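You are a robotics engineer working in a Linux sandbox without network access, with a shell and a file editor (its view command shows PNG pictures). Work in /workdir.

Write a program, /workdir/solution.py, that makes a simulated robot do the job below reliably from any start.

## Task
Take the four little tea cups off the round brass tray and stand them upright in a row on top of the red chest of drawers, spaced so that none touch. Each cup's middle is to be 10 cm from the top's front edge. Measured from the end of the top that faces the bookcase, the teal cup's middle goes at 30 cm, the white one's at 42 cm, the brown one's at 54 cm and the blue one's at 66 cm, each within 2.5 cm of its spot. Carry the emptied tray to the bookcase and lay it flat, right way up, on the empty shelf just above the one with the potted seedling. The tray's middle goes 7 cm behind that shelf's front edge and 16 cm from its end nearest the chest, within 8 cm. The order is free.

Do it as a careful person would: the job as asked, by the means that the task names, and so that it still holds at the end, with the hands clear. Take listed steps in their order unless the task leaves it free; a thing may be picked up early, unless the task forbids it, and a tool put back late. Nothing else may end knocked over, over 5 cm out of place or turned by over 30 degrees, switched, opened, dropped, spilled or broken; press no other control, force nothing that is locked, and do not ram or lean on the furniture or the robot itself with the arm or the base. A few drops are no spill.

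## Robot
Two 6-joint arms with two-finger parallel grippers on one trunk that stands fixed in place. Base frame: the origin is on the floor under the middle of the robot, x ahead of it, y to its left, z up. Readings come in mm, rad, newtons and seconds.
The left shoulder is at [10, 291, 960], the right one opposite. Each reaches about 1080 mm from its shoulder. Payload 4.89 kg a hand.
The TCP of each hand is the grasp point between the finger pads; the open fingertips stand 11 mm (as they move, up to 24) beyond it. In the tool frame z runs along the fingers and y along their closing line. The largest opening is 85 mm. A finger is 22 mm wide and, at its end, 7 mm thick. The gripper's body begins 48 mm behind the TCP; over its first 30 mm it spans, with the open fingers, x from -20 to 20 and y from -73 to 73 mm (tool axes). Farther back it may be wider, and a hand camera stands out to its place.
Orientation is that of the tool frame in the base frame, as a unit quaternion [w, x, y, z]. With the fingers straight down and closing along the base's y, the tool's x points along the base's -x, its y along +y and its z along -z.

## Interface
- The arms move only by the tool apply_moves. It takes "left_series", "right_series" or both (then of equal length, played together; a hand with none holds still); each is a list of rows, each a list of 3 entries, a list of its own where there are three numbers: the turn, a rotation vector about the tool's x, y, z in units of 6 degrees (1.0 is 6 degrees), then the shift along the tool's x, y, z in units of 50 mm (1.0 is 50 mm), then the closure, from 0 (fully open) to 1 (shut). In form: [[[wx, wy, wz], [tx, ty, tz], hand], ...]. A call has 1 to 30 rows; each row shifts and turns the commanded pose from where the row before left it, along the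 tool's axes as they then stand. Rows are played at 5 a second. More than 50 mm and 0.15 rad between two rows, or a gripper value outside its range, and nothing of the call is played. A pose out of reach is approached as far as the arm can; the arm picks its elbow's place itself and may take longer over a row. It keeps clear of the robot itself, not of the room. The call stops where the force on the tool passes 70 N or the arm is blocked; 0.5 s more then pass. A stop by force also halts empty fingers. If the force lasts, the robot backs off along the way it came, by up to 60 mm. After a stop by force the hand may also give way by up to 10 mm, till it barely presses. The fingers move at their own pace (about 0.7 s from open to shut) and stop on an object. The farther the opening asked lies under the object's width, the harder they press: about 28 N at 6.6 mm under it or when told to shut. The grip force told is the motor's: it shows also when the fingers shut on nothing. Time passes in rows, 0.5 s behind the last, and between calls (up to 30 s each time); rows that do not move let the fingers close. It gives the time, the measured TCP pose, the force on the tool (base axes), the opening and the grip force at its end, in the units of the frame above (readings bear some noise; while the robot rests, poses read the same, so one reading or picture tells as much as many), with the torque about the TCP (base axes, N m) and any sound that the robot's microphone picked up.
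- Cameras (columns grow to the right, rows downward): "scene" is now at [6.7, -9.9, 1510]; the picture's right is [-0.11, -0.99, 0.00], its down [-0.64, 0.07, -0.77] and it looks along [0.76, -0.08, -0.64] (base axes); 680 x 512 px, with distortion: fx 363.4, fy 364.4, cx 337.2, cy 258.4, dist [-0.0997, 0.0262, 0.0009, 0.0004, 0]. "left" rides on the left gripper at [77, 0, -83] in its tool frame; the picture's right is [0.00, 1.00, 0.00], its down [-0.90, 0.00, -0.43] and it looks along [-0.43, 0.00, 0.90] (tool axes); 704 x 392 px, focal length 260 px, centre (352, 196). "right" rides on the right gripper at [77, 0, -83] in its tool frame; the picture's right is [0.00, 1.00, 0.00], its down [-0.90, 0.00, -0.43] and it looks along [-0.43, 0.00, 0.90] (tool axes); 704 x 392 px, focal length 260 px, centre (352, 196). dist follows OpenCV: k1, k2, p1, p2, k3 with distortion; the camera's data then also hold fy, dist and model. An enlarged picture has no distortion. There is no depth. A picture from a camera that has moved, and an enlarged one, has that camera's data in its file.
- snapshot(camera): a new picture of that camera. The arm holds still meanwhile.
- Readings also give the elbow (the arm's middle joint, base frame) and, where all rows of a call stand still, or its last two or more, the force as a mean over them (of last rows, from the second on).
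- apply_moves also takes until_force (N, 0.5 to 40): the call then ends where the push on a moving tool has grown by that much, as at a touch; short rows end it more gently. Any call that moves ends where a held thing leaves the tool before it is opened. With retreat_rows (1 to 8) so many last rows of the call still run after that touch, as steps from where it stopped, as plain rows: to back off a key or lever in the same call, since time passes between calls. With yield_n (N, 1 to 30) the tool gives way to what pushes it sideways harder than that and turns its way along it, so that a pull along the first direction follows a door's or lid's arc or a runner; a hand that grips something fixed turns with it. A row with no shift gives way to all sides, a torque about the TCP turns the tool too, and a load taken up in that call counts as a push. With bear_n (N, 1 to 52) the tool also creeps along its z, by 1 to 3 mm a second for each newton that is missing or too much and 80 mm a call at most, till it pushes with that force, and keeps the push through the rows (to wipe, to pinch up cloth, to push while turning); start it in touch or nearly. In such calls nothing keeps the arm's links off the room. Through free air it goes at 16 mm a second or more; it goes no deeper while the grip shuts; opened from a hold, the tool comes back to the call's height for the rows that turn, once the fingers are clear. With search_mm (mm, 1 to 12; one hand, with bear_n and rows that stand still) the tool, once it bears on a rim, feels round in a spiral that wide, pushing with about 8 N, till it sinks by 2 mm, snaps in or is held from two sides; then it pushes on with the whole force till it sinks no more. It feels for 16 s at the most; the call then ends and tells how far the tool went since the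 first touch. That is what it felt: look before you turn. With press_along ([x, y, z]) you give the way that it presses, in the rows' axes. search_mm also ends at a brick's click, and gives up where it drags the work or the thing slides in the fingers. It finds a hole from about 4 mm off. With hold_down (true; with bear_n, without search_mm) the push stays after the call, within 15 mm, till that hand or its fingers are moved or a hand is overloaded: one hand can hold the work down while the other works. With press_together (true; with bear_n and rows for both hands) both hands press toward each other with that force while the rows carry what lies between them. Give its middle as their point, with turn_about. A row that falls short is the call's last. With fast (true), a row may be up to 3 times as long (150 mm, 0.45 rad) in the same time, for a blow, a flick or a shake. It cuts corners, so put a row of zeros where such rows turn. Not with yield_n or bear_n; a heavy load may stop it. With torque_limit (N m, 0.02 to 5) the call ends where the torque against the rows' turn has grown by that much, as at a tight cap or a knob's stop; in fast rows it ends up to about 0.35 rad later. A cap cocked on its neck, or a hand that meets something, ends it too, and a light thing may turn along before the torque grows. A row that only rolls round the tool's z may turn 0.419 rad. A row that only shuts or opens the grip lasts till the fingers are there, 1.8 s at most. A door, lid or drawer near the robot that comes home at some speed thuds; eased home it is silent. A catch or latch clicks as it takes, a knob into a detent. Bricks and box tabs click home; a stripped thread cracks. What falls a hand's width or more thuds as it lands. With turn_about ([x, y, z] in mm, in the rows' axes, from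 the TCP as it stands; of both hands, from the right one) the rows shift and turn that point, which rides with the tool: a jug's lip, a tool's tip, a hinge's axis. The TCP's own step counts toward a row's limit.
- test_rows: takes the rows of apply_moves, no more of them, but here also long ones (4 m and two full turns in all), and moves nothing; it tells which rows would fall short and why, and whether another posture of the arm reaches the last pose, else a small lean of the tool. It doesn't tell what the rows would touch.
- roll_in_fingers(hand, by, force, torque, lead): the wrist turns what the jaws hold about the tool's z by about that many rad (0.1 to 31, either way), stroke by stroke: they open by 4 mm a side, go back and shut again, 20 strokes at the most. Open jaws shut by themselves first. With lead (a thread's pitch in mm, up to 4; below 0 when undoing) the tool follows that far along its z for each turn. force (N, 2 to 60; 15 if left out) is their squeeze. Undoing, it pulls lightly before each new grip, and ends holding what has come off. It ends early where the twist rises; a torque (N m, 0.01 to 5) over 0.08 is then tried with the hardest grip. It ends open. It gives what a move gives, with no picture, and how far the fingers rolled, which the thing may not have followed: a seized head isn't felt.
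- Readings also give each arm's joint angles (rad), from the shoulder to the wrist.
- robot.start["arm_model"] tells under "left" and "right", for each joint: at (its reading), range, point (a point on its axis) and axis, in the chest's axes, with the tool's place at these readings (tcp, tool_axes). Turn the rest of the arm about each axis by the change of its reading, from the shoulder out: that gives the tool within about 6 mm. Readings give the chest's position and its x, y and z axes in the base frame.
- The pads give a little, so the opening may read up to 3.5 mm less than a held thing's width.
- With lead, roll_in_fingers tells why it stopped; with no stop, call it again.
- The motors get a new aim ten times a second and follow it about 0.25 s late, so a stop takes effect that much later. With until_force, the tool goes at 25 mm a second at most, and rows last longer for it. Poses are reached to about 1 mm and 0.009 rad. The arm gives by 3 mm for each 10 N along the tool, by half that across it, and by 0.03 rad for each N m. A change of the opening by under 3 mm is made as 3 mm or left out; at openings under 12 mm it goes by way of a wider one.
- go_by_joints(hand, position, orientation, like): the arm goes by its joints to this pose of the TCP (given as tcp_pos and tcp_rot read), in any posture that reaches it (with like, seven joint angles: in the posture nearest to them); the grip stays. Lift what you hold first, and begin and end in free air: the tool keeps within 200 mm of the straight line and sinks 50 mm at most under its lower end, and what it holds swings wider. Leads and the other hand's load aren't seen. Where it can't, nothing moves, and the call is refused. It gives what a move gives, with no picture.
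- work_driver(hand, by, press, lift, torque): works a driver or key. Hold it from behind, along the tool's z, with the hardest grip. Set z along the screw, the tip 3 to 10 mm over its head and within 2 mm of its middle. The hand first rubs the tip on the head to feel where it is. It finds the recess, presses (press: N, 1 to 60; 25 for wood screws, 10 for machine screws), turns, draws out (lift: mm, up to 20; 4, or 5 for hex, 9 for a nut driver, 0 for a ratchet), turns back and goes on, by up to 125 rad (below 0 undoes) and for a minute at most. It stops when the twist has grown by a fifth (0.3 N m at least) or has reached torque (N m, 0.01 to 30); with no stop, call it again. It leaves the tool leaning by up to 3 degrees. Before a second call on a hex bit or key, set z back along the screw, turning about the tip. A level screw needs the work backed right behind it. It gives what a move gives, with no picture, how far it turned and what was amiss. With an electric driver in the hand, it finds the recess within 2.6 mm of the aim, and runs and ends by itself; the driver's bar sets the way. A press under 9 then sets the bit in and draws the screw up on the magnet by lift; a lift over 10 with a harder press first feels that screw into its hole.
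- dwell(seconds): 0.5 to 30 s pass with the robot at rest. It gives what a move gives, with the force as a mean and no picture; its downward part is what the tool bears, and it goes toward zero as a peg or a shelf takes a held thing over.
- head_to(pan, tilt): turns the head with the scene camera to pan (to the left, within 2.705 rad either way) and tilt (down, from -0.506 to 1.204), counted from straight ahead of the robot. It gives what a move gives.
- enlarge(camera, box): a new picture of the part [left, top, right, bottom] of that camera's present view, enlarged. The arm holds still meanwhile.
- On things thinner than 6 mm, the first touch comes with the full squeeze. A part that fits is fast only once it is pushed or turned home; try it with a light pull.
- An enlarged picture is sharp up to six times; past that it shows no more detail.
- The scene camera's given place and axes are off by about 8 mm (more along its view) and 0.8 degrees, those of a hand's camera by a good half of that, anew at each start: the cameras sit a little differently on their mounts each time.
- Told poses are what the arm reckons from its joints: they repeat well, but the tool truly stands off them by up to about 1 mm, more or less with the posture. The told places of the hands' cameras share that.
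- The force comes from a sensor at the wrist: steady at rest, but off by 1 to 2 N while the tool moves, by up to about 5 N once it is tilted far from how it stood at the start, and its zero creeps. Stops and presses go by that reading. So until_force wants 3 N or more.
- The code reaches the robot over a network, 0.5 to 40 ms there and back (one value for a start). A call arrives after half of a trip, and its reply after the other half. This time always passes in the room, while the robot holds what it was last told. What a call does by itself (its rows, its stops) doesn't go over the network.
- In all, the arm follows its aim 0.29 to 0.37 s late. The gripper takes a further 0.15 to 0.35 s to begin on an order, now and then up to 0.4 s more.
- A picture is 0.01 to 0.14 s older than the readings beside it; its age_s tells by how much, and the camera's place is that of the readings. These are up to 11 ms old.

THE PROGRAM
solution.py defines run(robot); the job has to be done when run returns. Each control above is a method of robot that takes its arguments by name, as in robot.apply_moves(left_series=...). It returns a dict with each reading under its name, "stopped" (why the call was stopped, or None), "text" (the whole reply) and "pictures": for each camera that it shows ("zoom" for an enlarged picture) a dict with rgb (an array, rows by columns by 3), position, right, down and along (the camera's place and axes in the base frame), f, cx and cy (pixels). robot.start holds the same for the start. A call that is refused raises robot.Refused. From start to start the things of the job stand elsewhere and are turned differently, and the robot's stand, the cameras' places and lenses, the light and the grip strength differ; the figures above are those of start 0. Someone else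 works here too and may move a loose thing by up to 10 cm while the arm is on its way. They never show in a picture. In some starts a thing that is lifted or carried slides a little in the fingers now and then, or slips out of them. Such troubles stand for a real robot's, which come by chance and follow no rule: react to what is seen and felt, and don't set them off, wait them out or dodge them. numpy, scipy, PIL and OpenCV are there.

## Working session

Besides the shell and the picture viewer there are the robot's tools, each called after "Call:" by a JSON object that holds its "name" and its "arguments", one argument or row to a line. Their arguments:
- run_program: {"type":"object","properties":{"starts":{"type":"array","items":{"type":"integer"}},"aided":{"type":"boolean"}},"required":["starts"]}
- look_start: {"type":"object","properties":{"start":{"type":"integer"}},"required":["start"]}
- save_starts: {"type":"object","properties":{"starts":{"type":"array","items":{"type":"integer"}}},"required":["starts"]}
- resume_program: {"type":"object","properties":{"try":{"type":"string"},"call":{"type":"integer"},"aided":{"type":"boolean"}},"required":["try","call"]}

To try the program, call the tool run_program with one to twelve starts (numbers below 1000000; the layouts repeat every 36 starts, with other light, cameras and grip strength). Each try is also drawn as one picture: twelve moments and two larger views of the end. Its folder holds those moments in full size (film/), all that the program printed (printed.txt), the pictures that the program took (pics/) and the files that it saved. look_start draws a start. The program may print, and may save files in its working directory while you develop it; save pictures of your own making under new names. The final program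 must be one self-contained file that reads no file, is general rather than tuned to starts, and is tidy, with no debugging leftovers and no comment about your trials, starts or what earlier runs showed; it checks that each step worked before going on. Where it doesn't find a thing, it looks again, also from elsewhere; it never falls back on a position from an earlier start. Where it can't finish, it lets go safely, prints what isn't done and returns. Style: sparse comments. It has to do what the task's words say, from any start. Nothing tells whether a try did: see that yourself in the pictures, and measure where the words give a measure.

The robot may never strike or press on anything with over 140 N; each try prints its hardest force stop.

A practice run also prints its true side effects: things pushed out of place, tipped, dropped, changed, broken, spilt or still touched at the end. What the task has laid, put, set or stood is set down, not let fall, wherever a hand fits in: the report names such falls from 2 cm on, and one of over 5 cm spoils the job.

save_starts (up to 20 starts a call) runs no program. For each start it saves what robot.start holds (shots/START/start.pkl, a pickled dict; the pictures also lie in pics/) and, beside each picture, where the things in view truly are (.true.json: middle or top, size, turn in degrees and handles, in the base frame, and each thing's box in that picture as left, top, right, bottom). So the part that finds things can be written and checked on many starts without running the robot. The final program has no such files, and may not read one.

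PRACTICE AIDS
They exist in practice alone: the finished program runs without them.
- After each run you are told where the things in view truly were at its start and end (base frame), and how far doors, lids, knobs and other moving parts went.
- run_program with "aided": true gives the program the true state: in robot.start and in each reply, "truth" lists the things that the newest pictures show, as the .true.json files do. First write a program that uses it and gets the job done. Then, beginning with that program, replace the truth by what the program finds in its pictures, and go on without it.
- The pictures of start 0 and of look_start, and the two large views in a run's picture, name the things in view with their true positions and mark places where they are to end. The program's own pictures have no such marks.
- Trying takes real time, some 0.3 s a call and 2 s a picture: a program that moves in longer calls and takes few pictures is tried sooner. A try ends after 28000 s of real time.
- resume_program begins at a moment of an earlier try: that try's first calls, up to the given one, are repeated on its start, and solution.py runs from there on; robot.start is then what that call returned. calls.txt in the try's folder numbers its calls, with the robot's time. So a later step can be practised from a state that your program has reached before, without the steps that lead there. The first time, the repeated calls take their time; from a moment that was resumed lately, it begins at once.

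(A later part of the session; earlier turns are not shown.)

View /workdir/pics/m0.png

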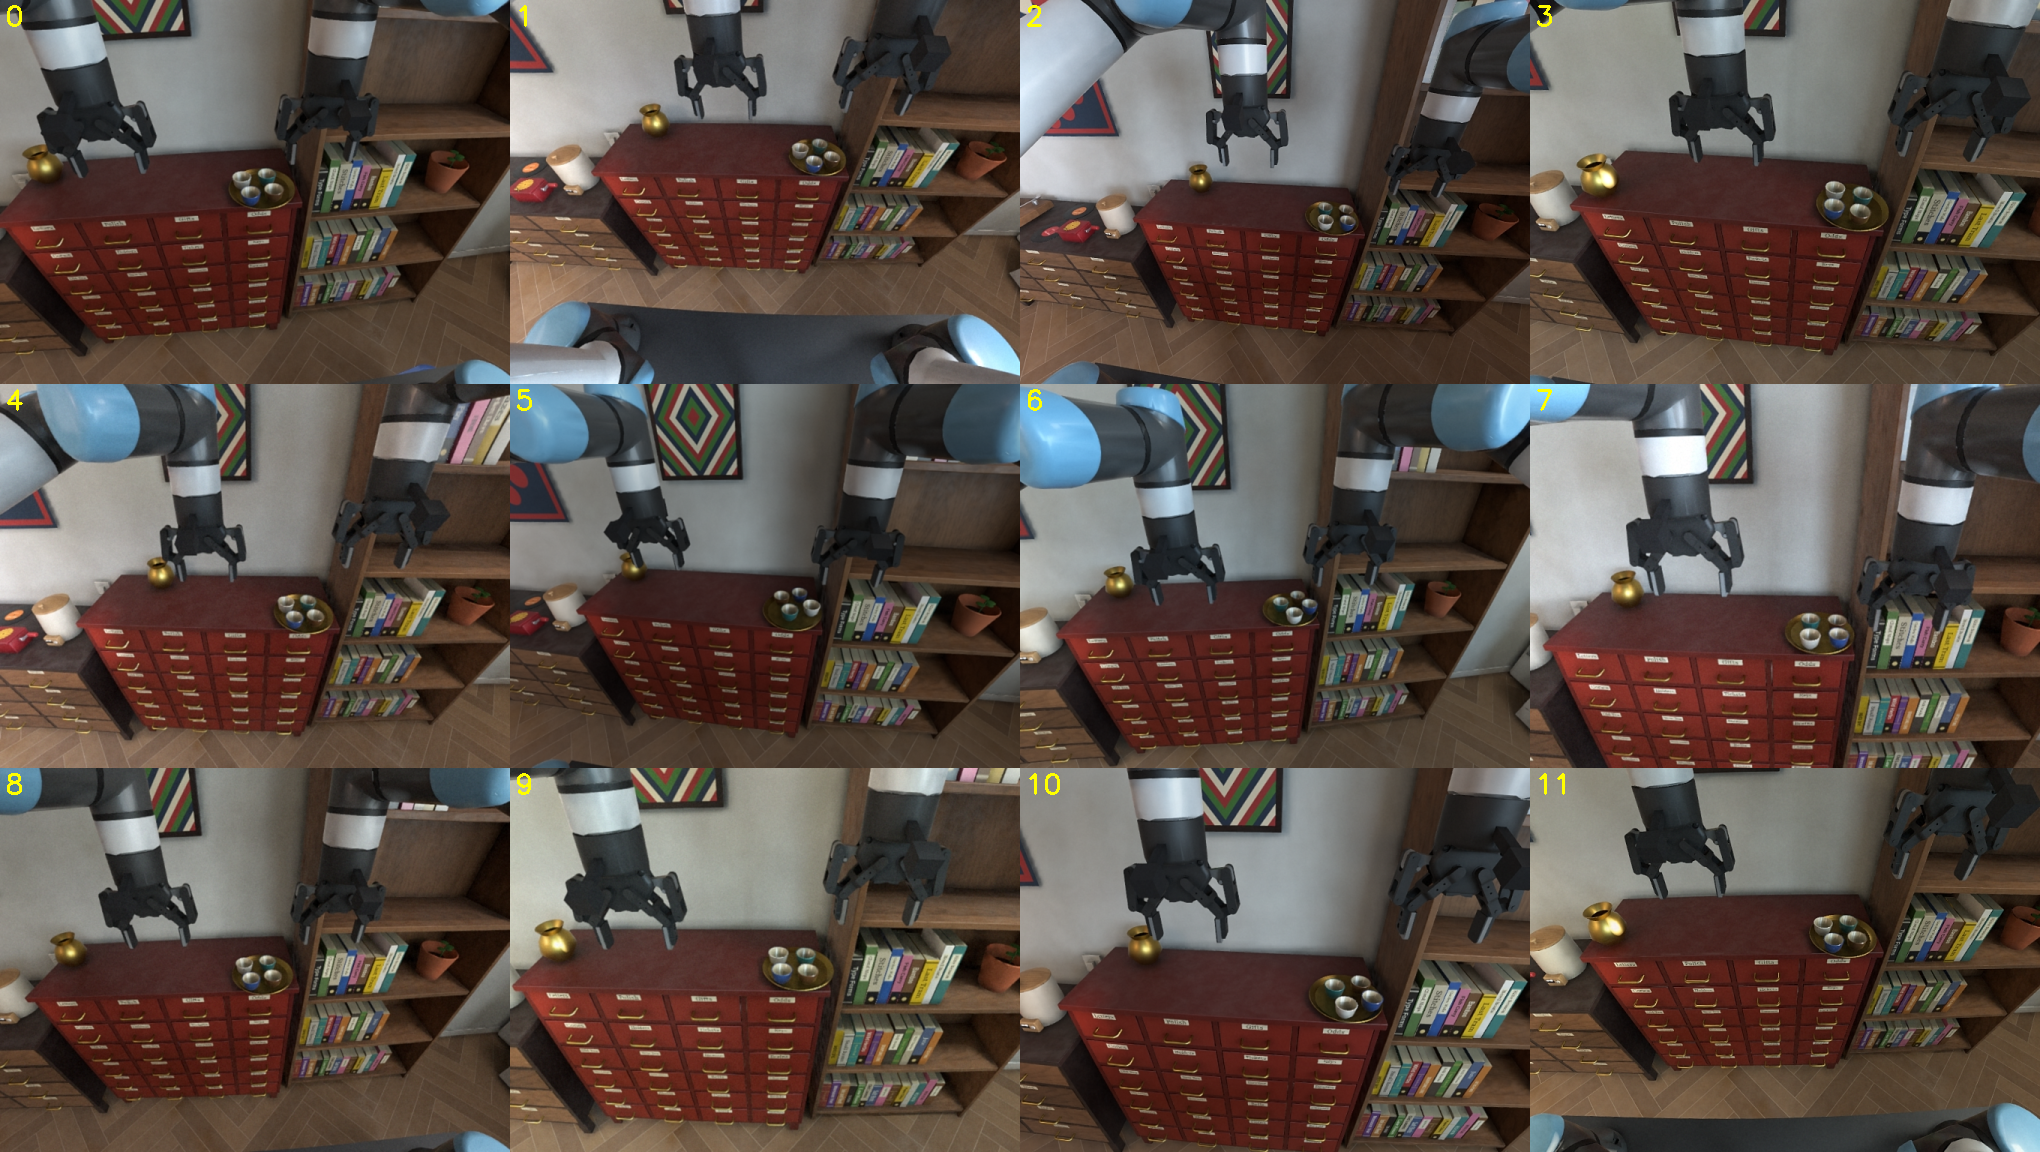

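```bash
cd /workdir; cat > solution.py <<'E'
import numpy as np, pickle, time, os
from scipy.spatial.transform import Rotation as Rot

def pose(r, h):
    q = r[h+'_tcp_rot']
    return np.array(r[h+'_tcp_pos'], float), Rot.from_quat([q[1], q[2], q[3], q[0]]).as_matrix()

def rows_to(p0, R0, p1, R1, grip, step=45, turn=0.13):
    rv = Rot.from_matrix(R0.T @ R1).as_rotvec()
    n = max(1, int(np.ceil(max(np.linalg.norm(p1-p0)/step, np.linalg.norm(rv)/turn))))
    rows = []; R = R0
    for i in range(n):
        rows.append([list(rv/n/np.radians(6)), list(R.T @ (p1-p0)/n/50), grip])
        R = R @ Rot.from_rotvec(rv/n).as_matrix()
    return rows

def frame(z, x):
    z = np.array(z, float); z /= np.linalg.norm(z)
    x = np.array(x, float); x -= z*(x@z); x /= np.linalg.norm(x)
    return np.c_[x, np.cross(z, x), z]

def run(robot):
    log = []
    r = robot.start
    print(os.getcwd(), [m for m in dir(robot) if not m.startswith('_')])
    print(r.get('truth'))
    def go(h, p, R, grip=0):
        nonlocal r
        p0, R0 = pose(r, h)
        r = robot.apply_moves(**{h+'_series': rows_to(p0, R0, np.array(p, float), R, grip)})
        print(r['text'], list(r['pictures'].keys()), list(r.keys()))
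        log.append(r)
    D = frame([0,0,-1],[-1,0,0])
    e = robot.enlarge(camera='scene', box=[290,200,410,290]); log.append(e); print(e['text'], e.keys())
    go('right', [690,-120,1120], D)
    e = robot.enlarge(camera='right', box=[200,100,500,392]); log.append(e); print(e['text'])
    go('right', [500,-120,1120], frame([1,0,-1],[-1,0,0]))
    go('right', [480,-120,1000], frame([1,0,-.3],[0,0,-1]))
    e = robot.snapshot(camera='right'); log.append(e); print(e['text'])
    e = robot.head_to(pan=-0.6, tilt=0.3); log.append(e); print(e['text'])
    pickle.dump(log, open('log.pkl','wb'))
E
```

```text
(no output)
```

Call:
{"name": "run_program", "arguments": {
  "starts": [0],
  "aided": true
}}

```text
start 0: the program ran to its end; ended at 8 s after 7 calls; force stops 0; side effects: none; picture: runs/004_start0/film.png
truly, at the start (base frame, mm): tea cup middle [646.0, -76.0, 976.0], turned 90.0 degrees; apothecary chest top top [817.0, 250.0, 950.0], turned -90.0 degrees; tea cup middle [655.0, -150.0, 976.0], turned 90.0 degrees; tea cup middle [730.0, -55.0, 976.0], turned 90.0 degrees; tea cup middle [740.0, -140.0, 976.0], turned 90.0 degrees; offering tray middle [707.0, -120.0, 959.0], turned 90.0 degrees; bookcase fourth shelf top [842.0, -690.0, 1140.0], turned -90.0 degrees
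truly, at the end (base frame, mm): tea cup middle [646.0, -76.0, 976.0], turned 90.0 degrees; apothecary chest top top [817.0, 250.0, 950.0], turned -90.0 degrees; tea cup middle [655.0, -150.0, 976.0], turned 90.0 degrees; tea cup middle [730.0, -55.0, 976.0], turned 90.0 degrees; tea cup middle [740.0, -140.0, 976.0], turned 90.0 degrees; offering tray middle [707.0, -120.0, 959.0], turned 90.0 degrees; bookcase fourth shelf top [842.0, -690.0, 1140.0], turned -90.0 degrees; apothecary chest odds drawer middle [767.0, -104.0, 847.0], slid to 0.0 (shut 0.0, open 230.0); apothecary chest keys drawer middle [767.0, -104.0, 708.0], slid to 0.0 (shut 0.0, open 230.0); apothecary chest gifts drawer middle [767.0, 132.0, 847.0], slid to 0.0 (shut 0.0, open 230.0); book middle [826.0, -333.0, 901.0], turned 0.0 degrees; book middle [819.0, -372.0, 920.0], turned 0.0 degrees
truly, parts that move: apothecary chest odds drawer slides from 0 (shut) to 230 (open) mm: 0 at the start, 0 to 0 on the way, 0 at the end; apothecary chest gifts drawer slides from 0 (shut) to 230 (open) mm: 0 at the start, 0 to 0 on the way, 0 at the end; apothecary chest keys drawer slides from 0 (shut) to 230 (open) mm: 0 at the start, 0 to 0 on the way, 0 at the end
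0.695] [] ['stopped', 'text', 'time_s', 'left_tcp_pos', 'left_tcp_rot', 'left_wrist_force', 'left_ft_torque', 'left_gripper_width', 'left_finger_force', 'left_joint angles', 'left_elbow', 'right_tcp_pos', 'right_tcp_rot', 'right_wrist_force', 'right_ft_torque', 'right_gripper_width', 'right_finger_force', 'right_joint angles', 'right_elbow', "right joints allow a turn about the tool's z of", 'chest position', 'chest axes', 'head pan, tilt', 'truth', 'pictures']
time_s: 6.4
left_tcp_pos: [352.7, 162.1, 1300.7]
left_tcp_rot: [0.0, -0.004, 1.0, 0.0]
left_wrist_force: [-0.3, 0.3, -0.1]
left_ft_torque: [-0.04, -0.05, -0.01]
left_gripper_width: 85.1
left_finger_force: 0.1
left_joint angles: [0.372, -0.209, 0.0, 1.34, 1.131, 1.571, 0.377]
left_elbow: [-25.0, 446.0, 1376.0]
right_tcp_pos: [480.3, -119.8, 999.7]
right_tcp_rot: [0.597, 0.001, 0.802, -0.002]
right_wrist_force: [-1.0, 1.6, -3.4]
right_ft_torque: [0.04, -0.46, -0.19]
right_gripper_width: 85.1
right_finger_force: 0.1
right_joint angles: [0.625, 0.419, 0.0, 2.409, 4.042, 2.169, 0.204]
right_elbow: [196.0, -312.9, 1348.1]
right joints allow a turn about the tool's z of: [2.793, -3.142]
chest position: [0.1, 0.1, 960.0]
chest axes: [[1.0, 0.0, 0.0], [0.0, 1.0, 0.0], [0.0, 0.0, 1.0]]
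head pan, tilt: [-0.106, 0.695] [] ['stopped', 'text', 'time_s', 'left_tcp_pos', 'left_tcp_rot', 'left_wrist_force', 'left_ft_torque', 'left_gripper_width', 'left_finger_force', 'left_joint angles', 'left_elbow', 'right_tcp_pos', 'right_tcp_rot', 'right_wrist_force', 'right_ft_torque', 'right_gripper_width', 'right_finger_force', 'right_joint angles', 'right_elbow', "right joints allow a turn about the tool's z of", 'chest position', 'chest axes', 'head pan, tilt', 'truth', 'pictures']
taken
time_s: 7.8
left_tcp_pos: [352.7, 162.0, 1300.6]
left_tcp_rot: [0.0, -0.003, 1.0, 0.0]
left_wrist_force: [-0.2, 0.2, -0.2]
left_ft_torque: [-0.04, -0.03, 0.0]
left_gripper_width: 85.1
left_finger_force: 0.1
left_joint angles: [0.372, -0.209, 0.0, 1.34, 1.133, 1.571, 0.377]
left_elbow: [-25.0, 446.0, 1376.0]
right_tcp_pos: [480.5, -119.7, 999.8]
right_tcp_rot: [0.598, 0.001, 0.802, -0.002]
right_wrist_force: [-0.8, 2.0, -3.6]
right_ft_torque: [0.03, -0.49, -0.27]
right_gripper_width: 85.1
right_finger_force: 0.1
right_joint angles: [0.625, 0.421, 0.0, 2.407, 4.046, 2.169, 0.202]
right_elbow: [197.1, -313.0, 1348.0]
chest position: [0.1, 0.1, 960.0]
chest axes: [[1.0, 0.0, 0.0], [0.0, 1.0, 0.0], [0.0, 0.0, 1.0]]
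head pan, tilt: [-0.6, 0.302]
```

```bash
cd /workdir; ls -R runs/004_start0; cat runs/004_start0/calls.txt; head -c 2500 runs/004_start0/printed.txt
```

```text
runs/004_start0:
calls.txt
film
film.png
log.pkl
pics
printed.txt
solution.py

runs/004_start0/film:
00_0s.png
01_0s.png
02_0s.png
03_6s.png
04_6s.png
05_6s.png
06_6s.png
07_6s.png
08_6s.png
09_8s.png
10_8s.png
11_8s.png

runs/004_start0/pics:
000_left.json
000_left.png
000_right.json
000_right.png
000_scene.json
000_scene.png
001_zoom.json
001_zoom.png
003_zoom.json
003_zoom.png
007_right.json
007_right.png
1 0.0 s enlarge
2 2.6 s apply_moves
3 2.6 s enlarge
4 4.7 s apply_moves
5 6.4 s apply_moves
6 6.4 s snapshot
7 7.8 s head_to
/workdir/runs/004_start0 ['Refused', 'start']
[{'name': 'tea cup', 'centre': [646.0, -76.0, 976.0], 'size': [62.0, 62.0, 43.0], 'yaw': 90.0, 'tilt': 0, 'foot_top_z': [955.0, 998.0]}, {'name': 'apothecary chest top', 'top': [817.0, 250.0, 950.0], 'size': [920.0, 300.0], 'yaw': -90.0}, {'name': 'tea cup', 'centre': [655.0, -150.0, 976.0], 'size': [62.0, 62.0, 43.0], 'yaw': 90.0, 'tilt': 0, 'foot_top_z': [955.0, 998.0]}, {'name': 'tea cup', 'centre': [730.0, -55.0, 976.0], 'size': [62.0, 62.0, 43.0], 'yaw': 90.0, 'tilt': 0, 'foot_top_z': [955.0, 998.0]}, {'name': 'tea cup', 'centre': [740.0, -140.0, 976.0], 'size': [62.0, 62.0, 43.0], 'yaw': 90.0, 'tilt': 0, 'foot_top_z': [955.0, 998.0]}, {'name': 'offering tray', 'centre': [707.0, -120.0, 959.0], 'size': [220.0, 220.0, 19.0], 'yaw': 90.0, 'tilt': 0, 'foot_top_z': [950.0, 969.0]}, {'name': 'bookcase fourth shelf', 'top': [842.0, -690.0, 1140.0], 'size': [740.0, 250.0], 'yaw': -90.0}]
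5.63 times; it has an f, cx and cy of its own dict_keys(['stopped', 'text', '5.63 times; it has an f, cx and cy of its own', 'truth', 'pictures'])
time_s: 2.6
left_tcp_pos: [352.7, 162.4, 1300.7]
left_tcp_rot: [0.0, -0.003, 1.0, 0.0]
left_wrist_force: [0.3, -0.1, 0.2]
left_ft_torque: [0.02, 0.04, 0.01]
left_gripper_width: 85.1
left_finger_force: 0.1
left_joint angles: [0.372, -0.209, 0.0, 1.34, 1.131, 1.571, 0.377]
left_elbow: [-25.0, 446.0, 1376.0]
right_tcp_pos: [689.3, -120.4, 1119.8]
right_tcp_rot: [-0.002, -0.001, 1.0, 0.0]
right_wrist_force: [0.0, 0.4, 0.2]
right_ft_torque: [-0.05, 0.0, 0.0]
right_gripper_width: 85.1
right_finger_force: 0.0
right_joint angles: [0.251, 0.471, 0.0, 1.038, 1.508, 1.571, 0.25]
right_elbow: [244.9, -364.9, 1339.1]
right joints allow a turn about the tool's z of: [2.793, -3.316]
chest position: [0.2, 0.2, 960.0]
chest axes: [[1.0, 0.0001, -0.0001], [-0.0001, 1.0, -0.0001], [0.0001, 0.0001, 1.0]]
head pan, tilt: [-0.106, 0.695] [] ['stopped', 'text', 'time_s', 'left_tcp_pos', 'left_tcp_rot', 'left_wrist_force', 'left_ft_torque', 'left_gripper_width', 'left_finger_force', 'left_joint angles', 'left_elbow', 'right_tcp_pos', 'right_tcp_rot', 'right_wrist_force', 'right_ft_torque', 'right_gripper_width', 'right_finger_force', 'right_joint angles', 'right_elbow', "right joints allow a turn about the tool's z of", 'chest position', 'chest axes', 'head pan, tilt', 'truth', 'pictures']
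1.34 times; it has an f, cx and cy of its own
time_s: 4.7
left_tcp_pos: [352.4, 162.1, 1300.7]
left_tcp_rot: [0.0, -0.003
```

View /workdir/runs/004_start0/film.png

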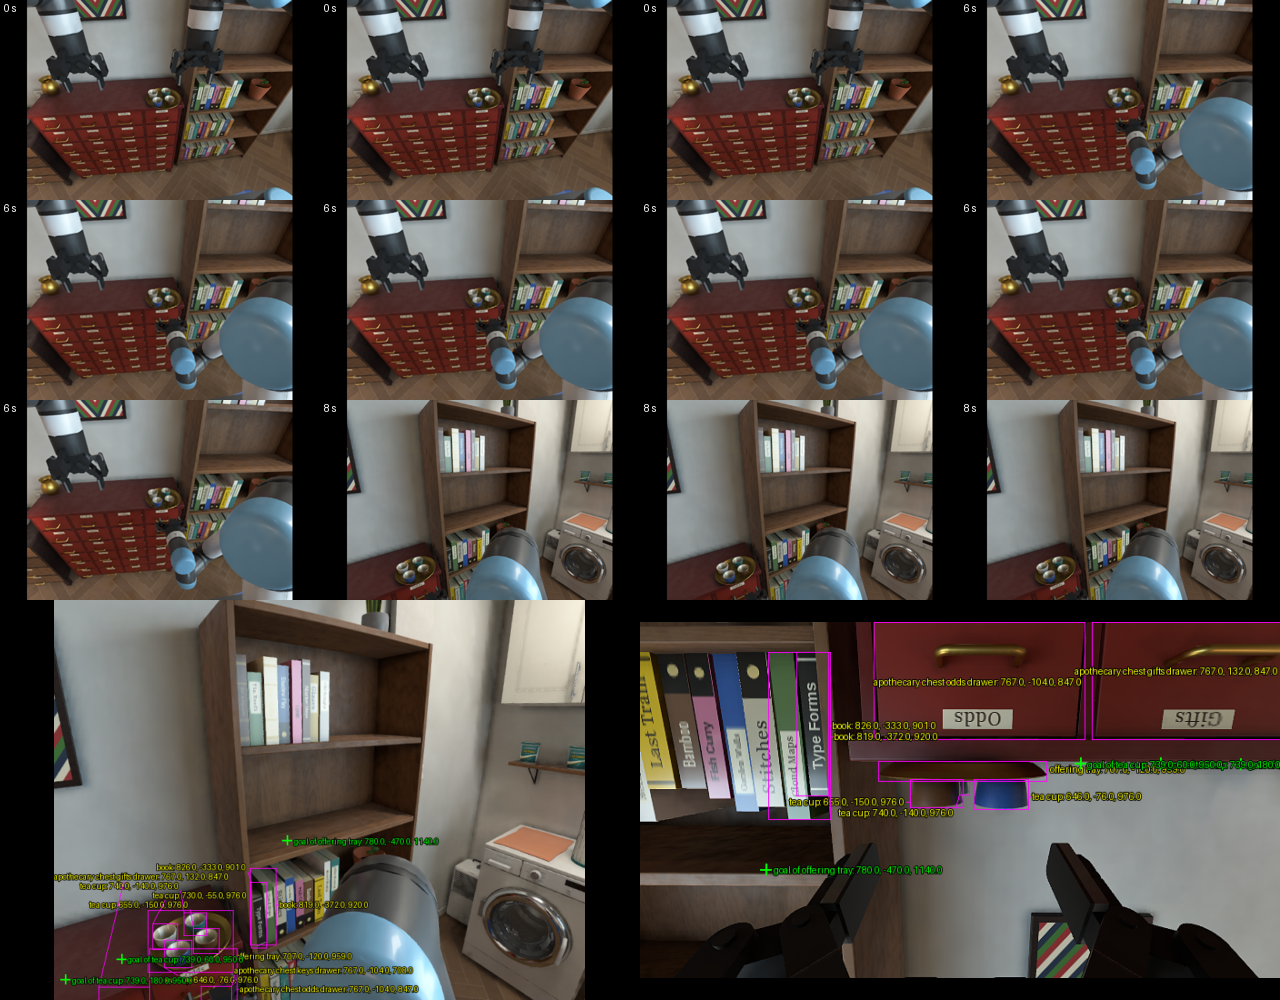

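View /workdir/runs/004_start0/pics/001_zoom.png

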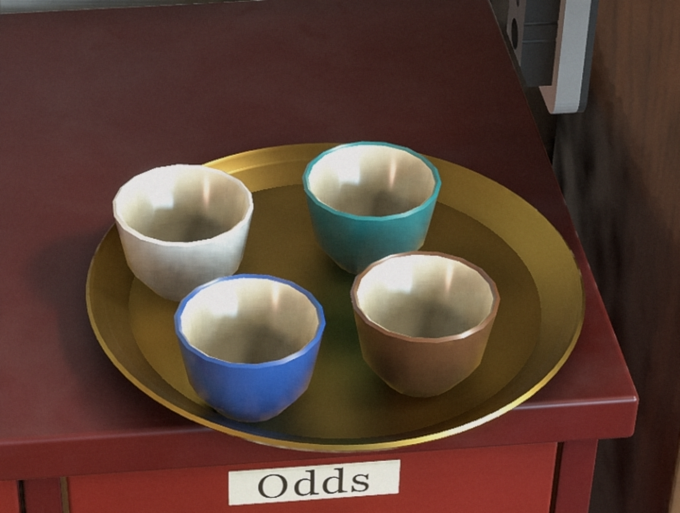

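View /workdir/runs/004_start0/pics/003_zoom.png

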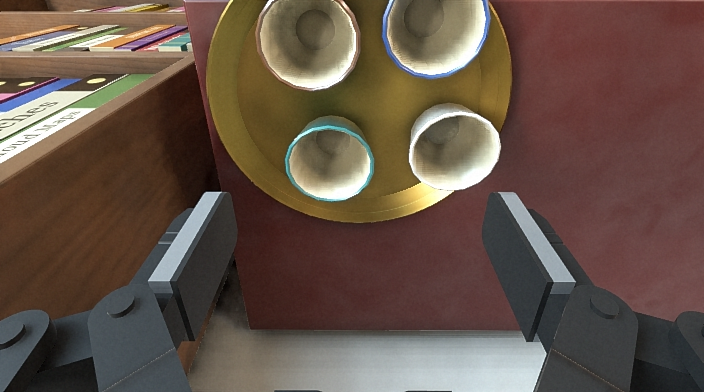

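```bash
cd /workdir; cat > devlib.py <<'E'
import numpy as np, pickle, time, os
from scipy.spatial.transform import Rotation as Rot

def pose(r, h):
    q = r[h+'_tcp_rot']
    return np.array(r[h+'_tcp_pos'], float), Rot.from_quat([q[1], q[2], q[3], q[0]]).as_matrix()

def rows_to(p0, R0, p1, R1, grip, step=45, turn=0.13):
    rv = Rot.from_matrix(R0.T @ R1).as_rotvec()
    n = max(1, int(np.ceil(max(np.linalg.norm(p1-p0)/step, np.linalg.norm(rv)/turn))))
    rows = []; R = R0
    for i in range(n):
        rows.append([list(rv/n/np.radians(6)), list(R.T @ (p1-p0)/n/50), grip])
        R = R @ Rot.from_rotvec(rv/n).as_matrix()
    return rows

def frame(z, x):
    z = np.array(z, float); z /= np.linalg.norm(z)
    x = np.array(x, float); x -= z*(x@z); x /= np.linalg.norm(x)
    return np.c_[x, np.cross(z, x), z]

class Dev:
    def __init__(s, robot):
        s.robot = robot; s.r = robot.start; s.log = []; s.g = {'left':0,'right':0}
    def go(s, h, p, R, grip=None, step=45, turn=0.13, **kw):
        if grip is None: grip = s.g[h]
        s.g[h] = grip
        p0, R0 = pose(s.r, h)
        rows = rows_to(p0, R0, np.array(p, float), R, grip, step, turn)
        for i in range(0, len(rows), 30):
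            s.r = s.robot.apply_moves(**{h+'_series': rows[i:i+30]}, **kw)
            if s.r['stopped']: break
        s.show(h)
    def show(s, h, tag=''):
        r = s.r
        print(tag, r['time_s'], h, r[h+'_tcp_pos'], r[h+'_tcp_rot'], 'F', r[h+'_wrist_force'], 'T', r[h+'_ft_torque'], 'w', r[h+'_gripper_width'], r[h+'_finger_force'], 'q', r[h+'_joint angles'], r['stopped'])
        extra = [l for l in r['text'].split('\n') if not l.startswith(('left_','right_','chest','head','time','right joints','left joints'))]
        if extra: print('   ', extra)
    def truth(s, name):
        return [t for t in s.r.get('truth', []) if name in t['name']]
    def snap(s, c):
        e = s.robot.snapshot(camera=c); s.log.append(e); return e
    def zoom(s, c, box):
        e = s.robot.enlarge(camera=c, box=box); s.log.append(e); return e
    def save(s):
        pickle.dump(s.log, open('log.pkl','wb'))
E
cat > prog.py <<'E'
def run(robot):
    d = Dev(robot)
    R = frame([np.cos(.4445),0,-np.sin(.4445)],[0,0,-1])
    cam = np.array([77,0,-83.])
    d.go('right', [450,-120,1200], frame([1,0,-1],[-1,0,0]))
    d.go('right', np.array([380,-120,960])-R@cam, R)
    d.snap('right')
    d.zoom('right',[232,130,472,262])
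    d.zoom('right',[232,160,352,228])
    d.go('right', np.array([380,-10,960])-R@cam, R)
    d.zoom('right',[292,162,412,230])
    d.zoom('right',[220,150,370,234])
    robot.head_to(pan=0.0, tilt=0.8)
    d.snap('scene')
    robot.head_to(pan=-0.6, tilt=0.4)
    d.snap('scene')
    d.go('right', [450,-450,1250], frame([1,0,-.7],[-1,0,0]))
    d.snap('right')
    d.save()
E
cat devlib.py prog.py > solution.py
```

```text
(no output)
```

Call:
{"name": "run_program", "arguments": {
  "starts": [0],
  "aided": true
}}

```text
start 0: the program ran to its end; ended at 11 s after 14 calls; force stops 0; side effects: none; picture: runs/005_start0/film.png
truly, at the start (base frame, mm): tea cup middle [646.0, -76.0, 976.0], turned 90.0 degrees; apothecary chest top top [817.0, 250.0, 950.0], turned -90.0 degrees; tea cup middle [655.0, -150.0, 976.0], turned 90.0 degrees; tea cup middle [730.0, -55.0, 976.0], turned 90.0 degrees; tea cup middle [740.0, -140.0, 976.0], turned 90.0 degrees; offering tray middle [707.0, -120.0, 959.0], turned 90.0 degrees; bookcase fourth shelf top [842.0, -690.0, 1140.0], turned -90.0 degrees
truly, at the end (base frame, mm): tea cup middle [646.0, -76.0, 976.0], turned 90.0 degrees; apothecary chest top top [817.0, 250.0, 950.0], turned -90.0 degrees; tea cup middle [655.0, -150.0, 976.0], turned 90.0 degrees; tea cup middle [730.0, -55.0, 976.0], turned 90.0 degrees; tea cup middle [740.0, -140.0, 976.0], turned 90.0 degrees; offering tray middle [707.0, -120.0, 959.0], turned 90.0 degrees; bookcase fourth shelf top [842.0, -690.0, 1140.0], turned -90.0 degrees
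truly, parts that move: apothecary chest odds drawer slides from 0 (shut) to 230 (open) mm: 0 at the start, 0 to 0 on the way, 0 at the end; apothecary chest keys drawer slides from 0 (shut) to 230 (open) mm: 0 at the start, 0 to 0 on the way, 0 at the end; apothecary chest gifts drawer slides from 0 (shut) to 230 (open) mm: 0 at the start, 0 to 0 on the way, 0 at the end; apothecary chest tickets drawer slides from 0 (shut) to 230 (open) mm: 0 at the start, 0 to 0 on the way, 0 at the end
 2.2 right [449.9, -120.0, 1200.2] [0.382, 0.0, 0.924, 0.0] F [-0.5, 1.9, -1.6] T [-0.13, -0.19, -0.22] w 85.1 0.0 q [0.571, -0.279, 0.0, 2.007, 2.424, 1.962, 0.428] None
 4.0 right [487.3, -120.5, 993.8] [0.534, -0.001, 0.845, 0.0] F [-0.2, 1.8, -2.8] T [0.0, -0.36, -0.22] w 85.1 0.1 q [0.585, 0.297, 0.0, 2.41, 3.759, 2.091, 0.274] None
 5.3 right [489.3, -9.4, 993.4] [0.534, -0.001, 0.845, -0.002] F [-0.6, 1.7, -2.6] T [0.0, -0.37, -0.22] w 85.1 0.0 q [0.803, 0.428, 0.0, 2.152, 3.548, 2.279, 0.415] None
 11.0 right [449.5, -451.0, 1248.2] [0.464, 0.0, 0.886, 0.004] F [0.2, 1.5, -2.8] T [-0.03, -0.3, -0.18] w 85.1 0.1 q [-0.935, -0.853, 0.0, 2.213, 2.063, 0.843, -0.658] None
```

```bash
cd /workdir; ls runs/005_start0/pics; cat > mont.py <<'E'
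import sys,cv2,numpy as np
def mont(files,out,cols=2,w=None):
    ims=[cv2.imread(f) if isinstance(f,str) else f for f in files]
    if w: ims=[cv2.resize(i,(w,int(i.shape[0]*w/i.shape[1])),interpolation=cv2.INTER_AREA) for i in ims]
    H=max(i.shape[0] for i in ims); W=max(i.shape[1] for i in ims)
    ims=[cv2.copyMakeBorder(i,0,H-i.shape[0],0,W-i.shape[1],0) for i in ims]
    while len(ims)%cols: ims.append(np.zeros((H,W,3),np.uint8))
    cv2.imwrite(out,np.vstack([np.hstack(ims[k:k+cols]) for k in range(0,len(ims),cols)]))
if __name__=='__main__':
    mont(sys.argv[3:],sys.argv[1],int(sys.argv[2]))
E
python3 mont.py pics/a.png 2 $(ls runs/005_start0/pics/*.png | grep -v 000_)
```

```text
000_left.json
000_left.png
000_right.json
000_right.png
000_scene.json
000_scene.png
003_right.json
003_right.png
004_zoom.json
004_zoom.png
005_zoom.json
005_zoom.png
008_zoom.json
008_zoom.png
009_zoom.json
009_zoom.png
011_scene.json
011_scene.png
013_scene.json
013_scene.png
015_right.json
015_right.png
```

View /workdir/pics/a.png

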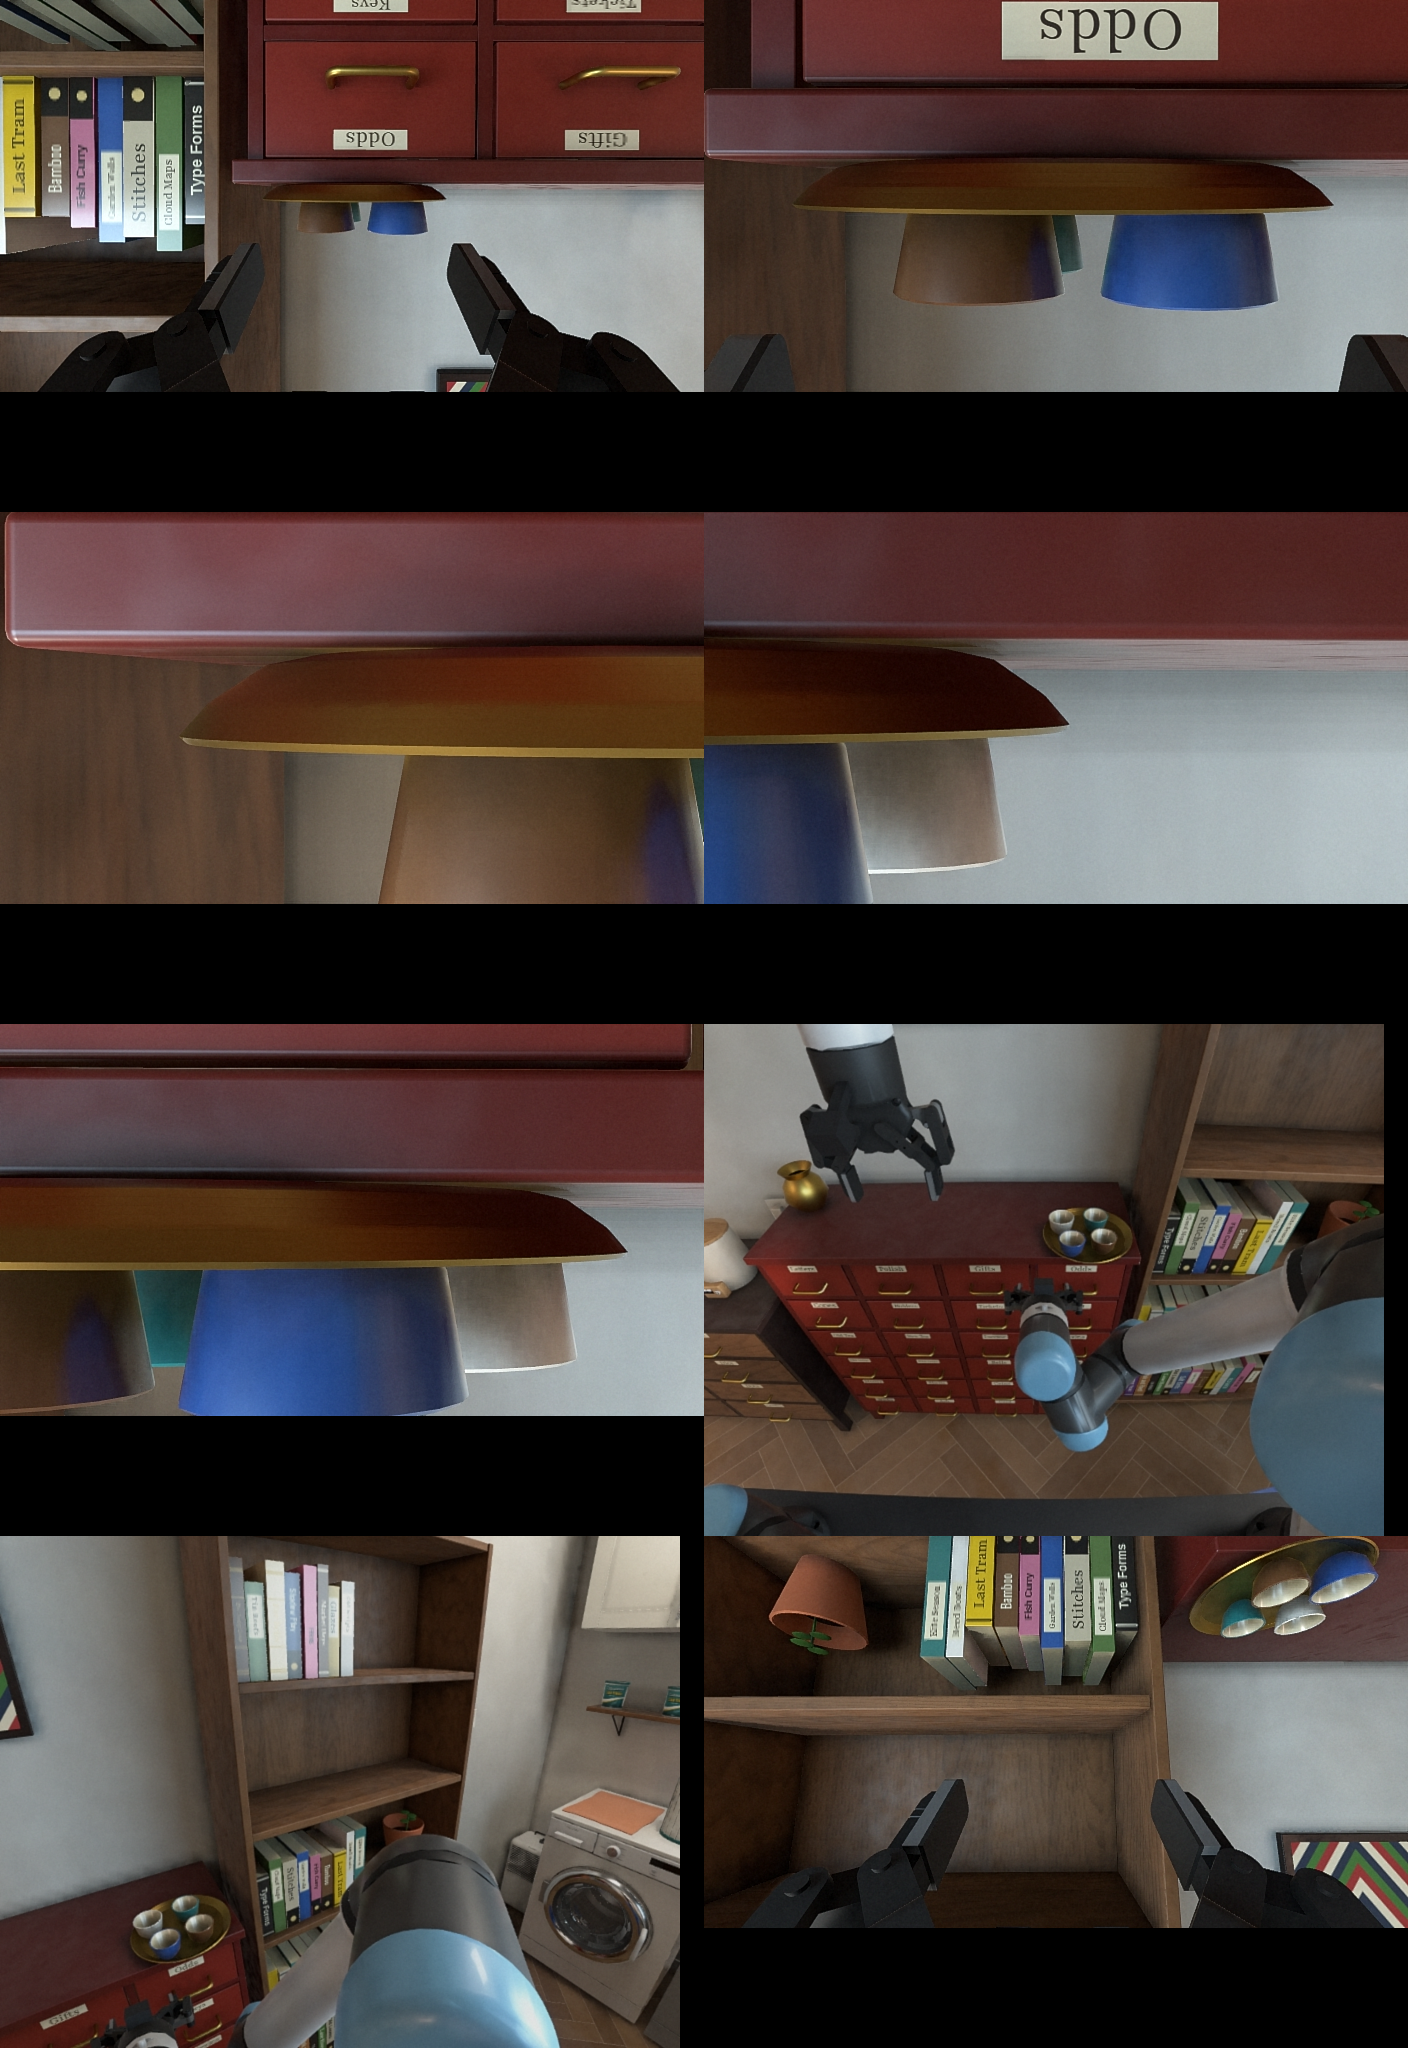

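```bash
cd /workdir; cat > prog.py <<'E'
def tool(az, tilt, roll=0):
    u = np.array([np.cos(az), np.sin(az), 0])
    z = u*np.sin(tilt) - np.array([0,0,np.cos(tilt)])
    return frame(z, -u) @ Rot.from_rotvec([0,0,roll]).as_matrix()

def run(robot):
    d = Dev(robot)
    def tr(name):
        e = robot.enlarge(camera='scene', box=[100,150,460,400])
        print([(t['centre'], t['tilt']) for t in e['truth'] if name in t['name']])
    up = np.array([0,0,1.])
    cups = [((730,-55),(739,180),-45),((646,-76),(739,420),-45),((740,-140),(739,60),-45),((655,-150),(739,300),-45)]
    for c, g, az in cups:
        R = tool(np.radians(az), np.radians(18))
        p = np.array([*c, 996.])
        d.go('left', p+up*90, R, 0.1)
        d.snap('left')
        d.go('left', p, R, step=20)
        d.snap('left')
        d.go('left', p, R, 0.38)
        d.go('left', p+up*30, R, step=15)
        d.snap('left')
        tr('cup')
        q = np.array([*g, 996.])
        d.go('left', p+up*55, R, step=15)
        R2 = tool(np.arctan2(g[1]-420, g[0]-60), np.radians(18))
        d.go('left', q+up*55, R2, step=30)
        d.go('left', q+up*5, R2, step=20)
        d.go('left', q-up*12, R2, step=3, until_force=4)
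        p1,_ = pose(d.r,'left')
        d.go('left', p1, R2, 0.05)
        d.go('left', p1+up*90, R2)
        tr('cup')
    d.go('left', [450,400,1200], tool(0,0))
    R = tool(0, np.radians(50), np.pi/2)
    c = np.array([707,-120,950.])
    p = c+[-113,0,21]
    d.go('right', p-R[:,2]*80, R, 0.65)
    d.snap('right')
    d.go('right', p, R, step=15)
    d.snap('right')
    d.go('right', p, R, 1)
    d.snap('right')
    tr('tray')
    d.go('right', p+up*30, R, step=5)
    d.r = robot.dwell(seconds=1); d.show('right')
    d.snap('right')
    tr('tray')
    d.r = robot.dwell(seconds=5); d.show('right')
    tr('tray')
    d.save()
E
cat devlib.py prog.py > solution.py
```

```text
(no output)
```

Call:
{"name": "run_program", "arguments": {
  "starts": [0],
  "aided": true
}}

```text
start 0: the program ran to its end; ended at 88 s after 74 calls; force stops 0; side effects: brass tray is still touched; brass tray doesn't lie flat; picture: runs/006_start0/film.png
truly, at the start (base frame, mm): tea cup middle [646.0, -76.0, 976.0], turned 90.0 degrees; apothecary chest top top [817.0, 250.0, 950.0], turned -90.0 degrees; tea cup middle [655.0, -150.0, 976.0], turned 90.0 degrees; tea cup middle [730.0, -55.0, 976.0], turned 90.0 degrees; tea cup middle [740.0, -140.0, 976.0], turned 90.0 degrees; offering tray middle [707.0, -120.0, 959.0], turned 90.0 degrees; bookcase fourth shelf top [842.0, -690.0, 1140.0], turned -90.0 degrees
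truly, at the end (base frame, mm): tea cup middle [739.0, 419.0, 971.0], turned 135.0 degrees; apothecary chest top top [817.0, 250.0, 950.0], turned -90.0 degrees; tea cup middle [739.0, 299.0, 971.0], turned 125.0 degrees; tea cup middle [738.0, 179.0, 971.0], turned 116.0 degrees; tea cup middle [738.0, 59.0, 971.0], turned 107.0 degrees; offering tray middle [706.0, -119.0, 972.0], turned 90.0 degrees; bookcase fourth shelf top [842.0, -690.0, 1140.0], turned -90.0 degrees; apothecary chest odds drawer middle [767.0, -104.0, 847.0], slid to 0.0 (shut 0.0, open 230.0); book middle [826.0, -333.0, 901.0], turned 0.0 degrees; apothecary chest keys drawer middle [767.0, -104.0, 708.0], slid to 0.0 (shut 0.0, open 230.0); apothecary chest gifts drawer middle [767.0, 132.0, 847.0], slid to 0.0 (shut 0.0, open 230.0); book middle [819.0, -372.0, 920.0], turned 0.0 degrees; book middle [815.0, -414.0, 910.0], turned 0.0 degrees; book middle [835.0, -457.0, 915.0], turned 0.0 degrees; apothecary chest tickets drawer middle [767.0, 132.0, 708.0], slid to 0.0 (shut 0.0, open 230.0); book middle [816.0, -495.0, 904.0], turned 0.0 degrees
truly, parts that move: apothecary chest odds drawer slides from 0 (shut) to 230 (open) mm: 0 at the start, 0 to 0 on the way, 0 at the end; apothecary chest gifts drawer slides from 0 (shut) to 230 (open) mm: 0 at the start, 0 to 0 on the way, 0 at the end; apothecary chest keys drawer slides from 0 (shut) to 230 (open) mm: 0 at the start, 0 to 0 on the way, 0 at the end; apothecary chest tickets drawer slides from 0 (shut) to 230 (open) mm: 0 at the start, 0 to 0 on the way, 0 at the end; apothecary chest resins drawer slides from 0 (shut) to 230 (open) mm: 0 at the start, 0 to 0 on the way, 0 at the end; apothecary chest polish drawer slides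 from 0 (shut) to 230 (open) mm: 0 at the start, 0 to 0 on the way, 0 at the end; apothecary chest holders drawer slides from 0 (shut) to 230 (open) mm: 0 at the start, 0 to 0 on the way, 0 at the end; apothecary chest incense drawer slides from 0 (shut) to 230 (open) mm: 0 at the start, 0 to 0 on the way, 0 at the end
4, -0.16, 0.03] w 61.6 27.2 q [-0.047, 0.309, 0.0, 1.564, 2.178, 1.501, -0.206] None
 65.2 left [738.9, 299.9, 1001.2] [0.156, 0.086, 0.984, -0.014] F [-0.7, -0.4, -0.2] T [0.05, -0.1, 0.02] w 61.6 27.1 q [-0.045, 0.351, 0.0, 1.635, 2.292, 1.501, -0.209] None
 67.0 left [739.1, 299.8, 991.2] [0.156, 0.088, 0.984, -0.015] F [-0.6, -0.4, 0.7] T [0.02, -0.15, 0.02] w 61.6 27.4 q [-0.045, 0.36, 0.0, 1.649, 2.316, 1.499, -0.213] stopped in row 6 (left hand): the force on the tool changed by as much as was asked; the commanded pose now lies on the row's line, as far along as the tool got
    ["stopped in row 6 (left hand): the force on the tool changed by as much as was asked; the commanded pose now lies on the row's line, as far along as the tool got"]
 68.6 left [739.0, 299.8, 991.2] [0.156, 0.084, 0.984, -0.014] F [-0.8, 0.2, 0.5] T [-0.03, -0.1, 0.0] w 81.3 0.0 q [-0.045, 0.36, 0.0, 1.649, 2.316, 1.503, -0.204] None
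 69.9 left [739.0, 300.0, 1080.9] [0.157, 0.088, 0.984, -0.015] F [-0.6, -0.2, -0.1] T [0.01, -0.09, 0.0] w 81.3 0.0 q [-0.045, 0.291, 0.0, 1.503, 2.101, 1.499, -0.213] None
[([739.0, 419.0, 971.0], 0), ([739.0, 299.0, 971.0], 0), ([738.0, 179.0, 971.0], 0), ([738.0, 59.0, 971.0], 0)]
 72.2 left [450.2, 398.4, 1201.1] [0.0, -0.001, 1.0, 0.002] F [-0.1, 0.0, 0.0] T [0.03, -0.01, -0.01] w 81.3 0.0 q [-0.291, -0.281, 0.0, 1.66, 1.381, 1.574, -0.29] None
 75.8 right [532.2, -119.6, 1022.6] [0.3, 0.641, 0.64, 0.299] F [0.0, 1.4, -2.2] T [-0.03, -0.23, -0.15] w 30.0 0.1 q [0.482, 0.112, 0.0, 2.244, 3.17, 1.936, 1.895] None
 77.7 right [594.0, -120.5, 970.6] [0.299, 0.641, 0.641, 0.299] F [-0.1, 2.0, -1.7] T [-0.09, -0.17, -0.23] w 30.0 0.0 q [0.415, 0.319, 0.0, 2.168, 3.318, 1.887, 1.847] None
 79.2 right [594.2, -119.6, 971.4] [0.297, 0.642, 0.641, 0.296] F [0.5, 2.7, -0.4] T [-0.09, 0.06, -0.26] w 5.7 27.4 q [0.415, 0.316, 0.0, 2.162, 3.3, 1.883, 1.85] None
[([707.0, -120.0, 960.0], 0)]
 81.2 right [593.9, -120.1, 1000.1] [0.299, 0.639, 0.642, 0.3] F [-0.3, 1.3, -7.2] T [-0.01, 0.23, -0.14] w 8.0 27.5 q [0.414, 0.257, 0.0, 2.147, 3.236, 1.88, 1.841] None
 82.7 right [593.9, -120.2, 1000.1] [0.299, 0.639, 0.642, 0.301] F [0.0, 1.7, -7.4] T [-0.05, 0.21, -0.18] w 8.0 28.3 q [0.414, 0.257, 0.0, 2.147, 3.238, 1.88, 1.84] None
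[([706.0, -119.0, 972.0], 9)]
 88.3 right [593.9, -120.2, 1000.1] [0.299, 0.639, 0.642, 0.301] F [-0.4, 2.3, -7.3] T [-0.1, 0.14, -0.24] w 8.0 27.4 q [0.414, 0.257, 0.0, 2.147, 3.238, 1.881, 1.84] None
[([706.0, -119.0, 972.0], 9)]
```

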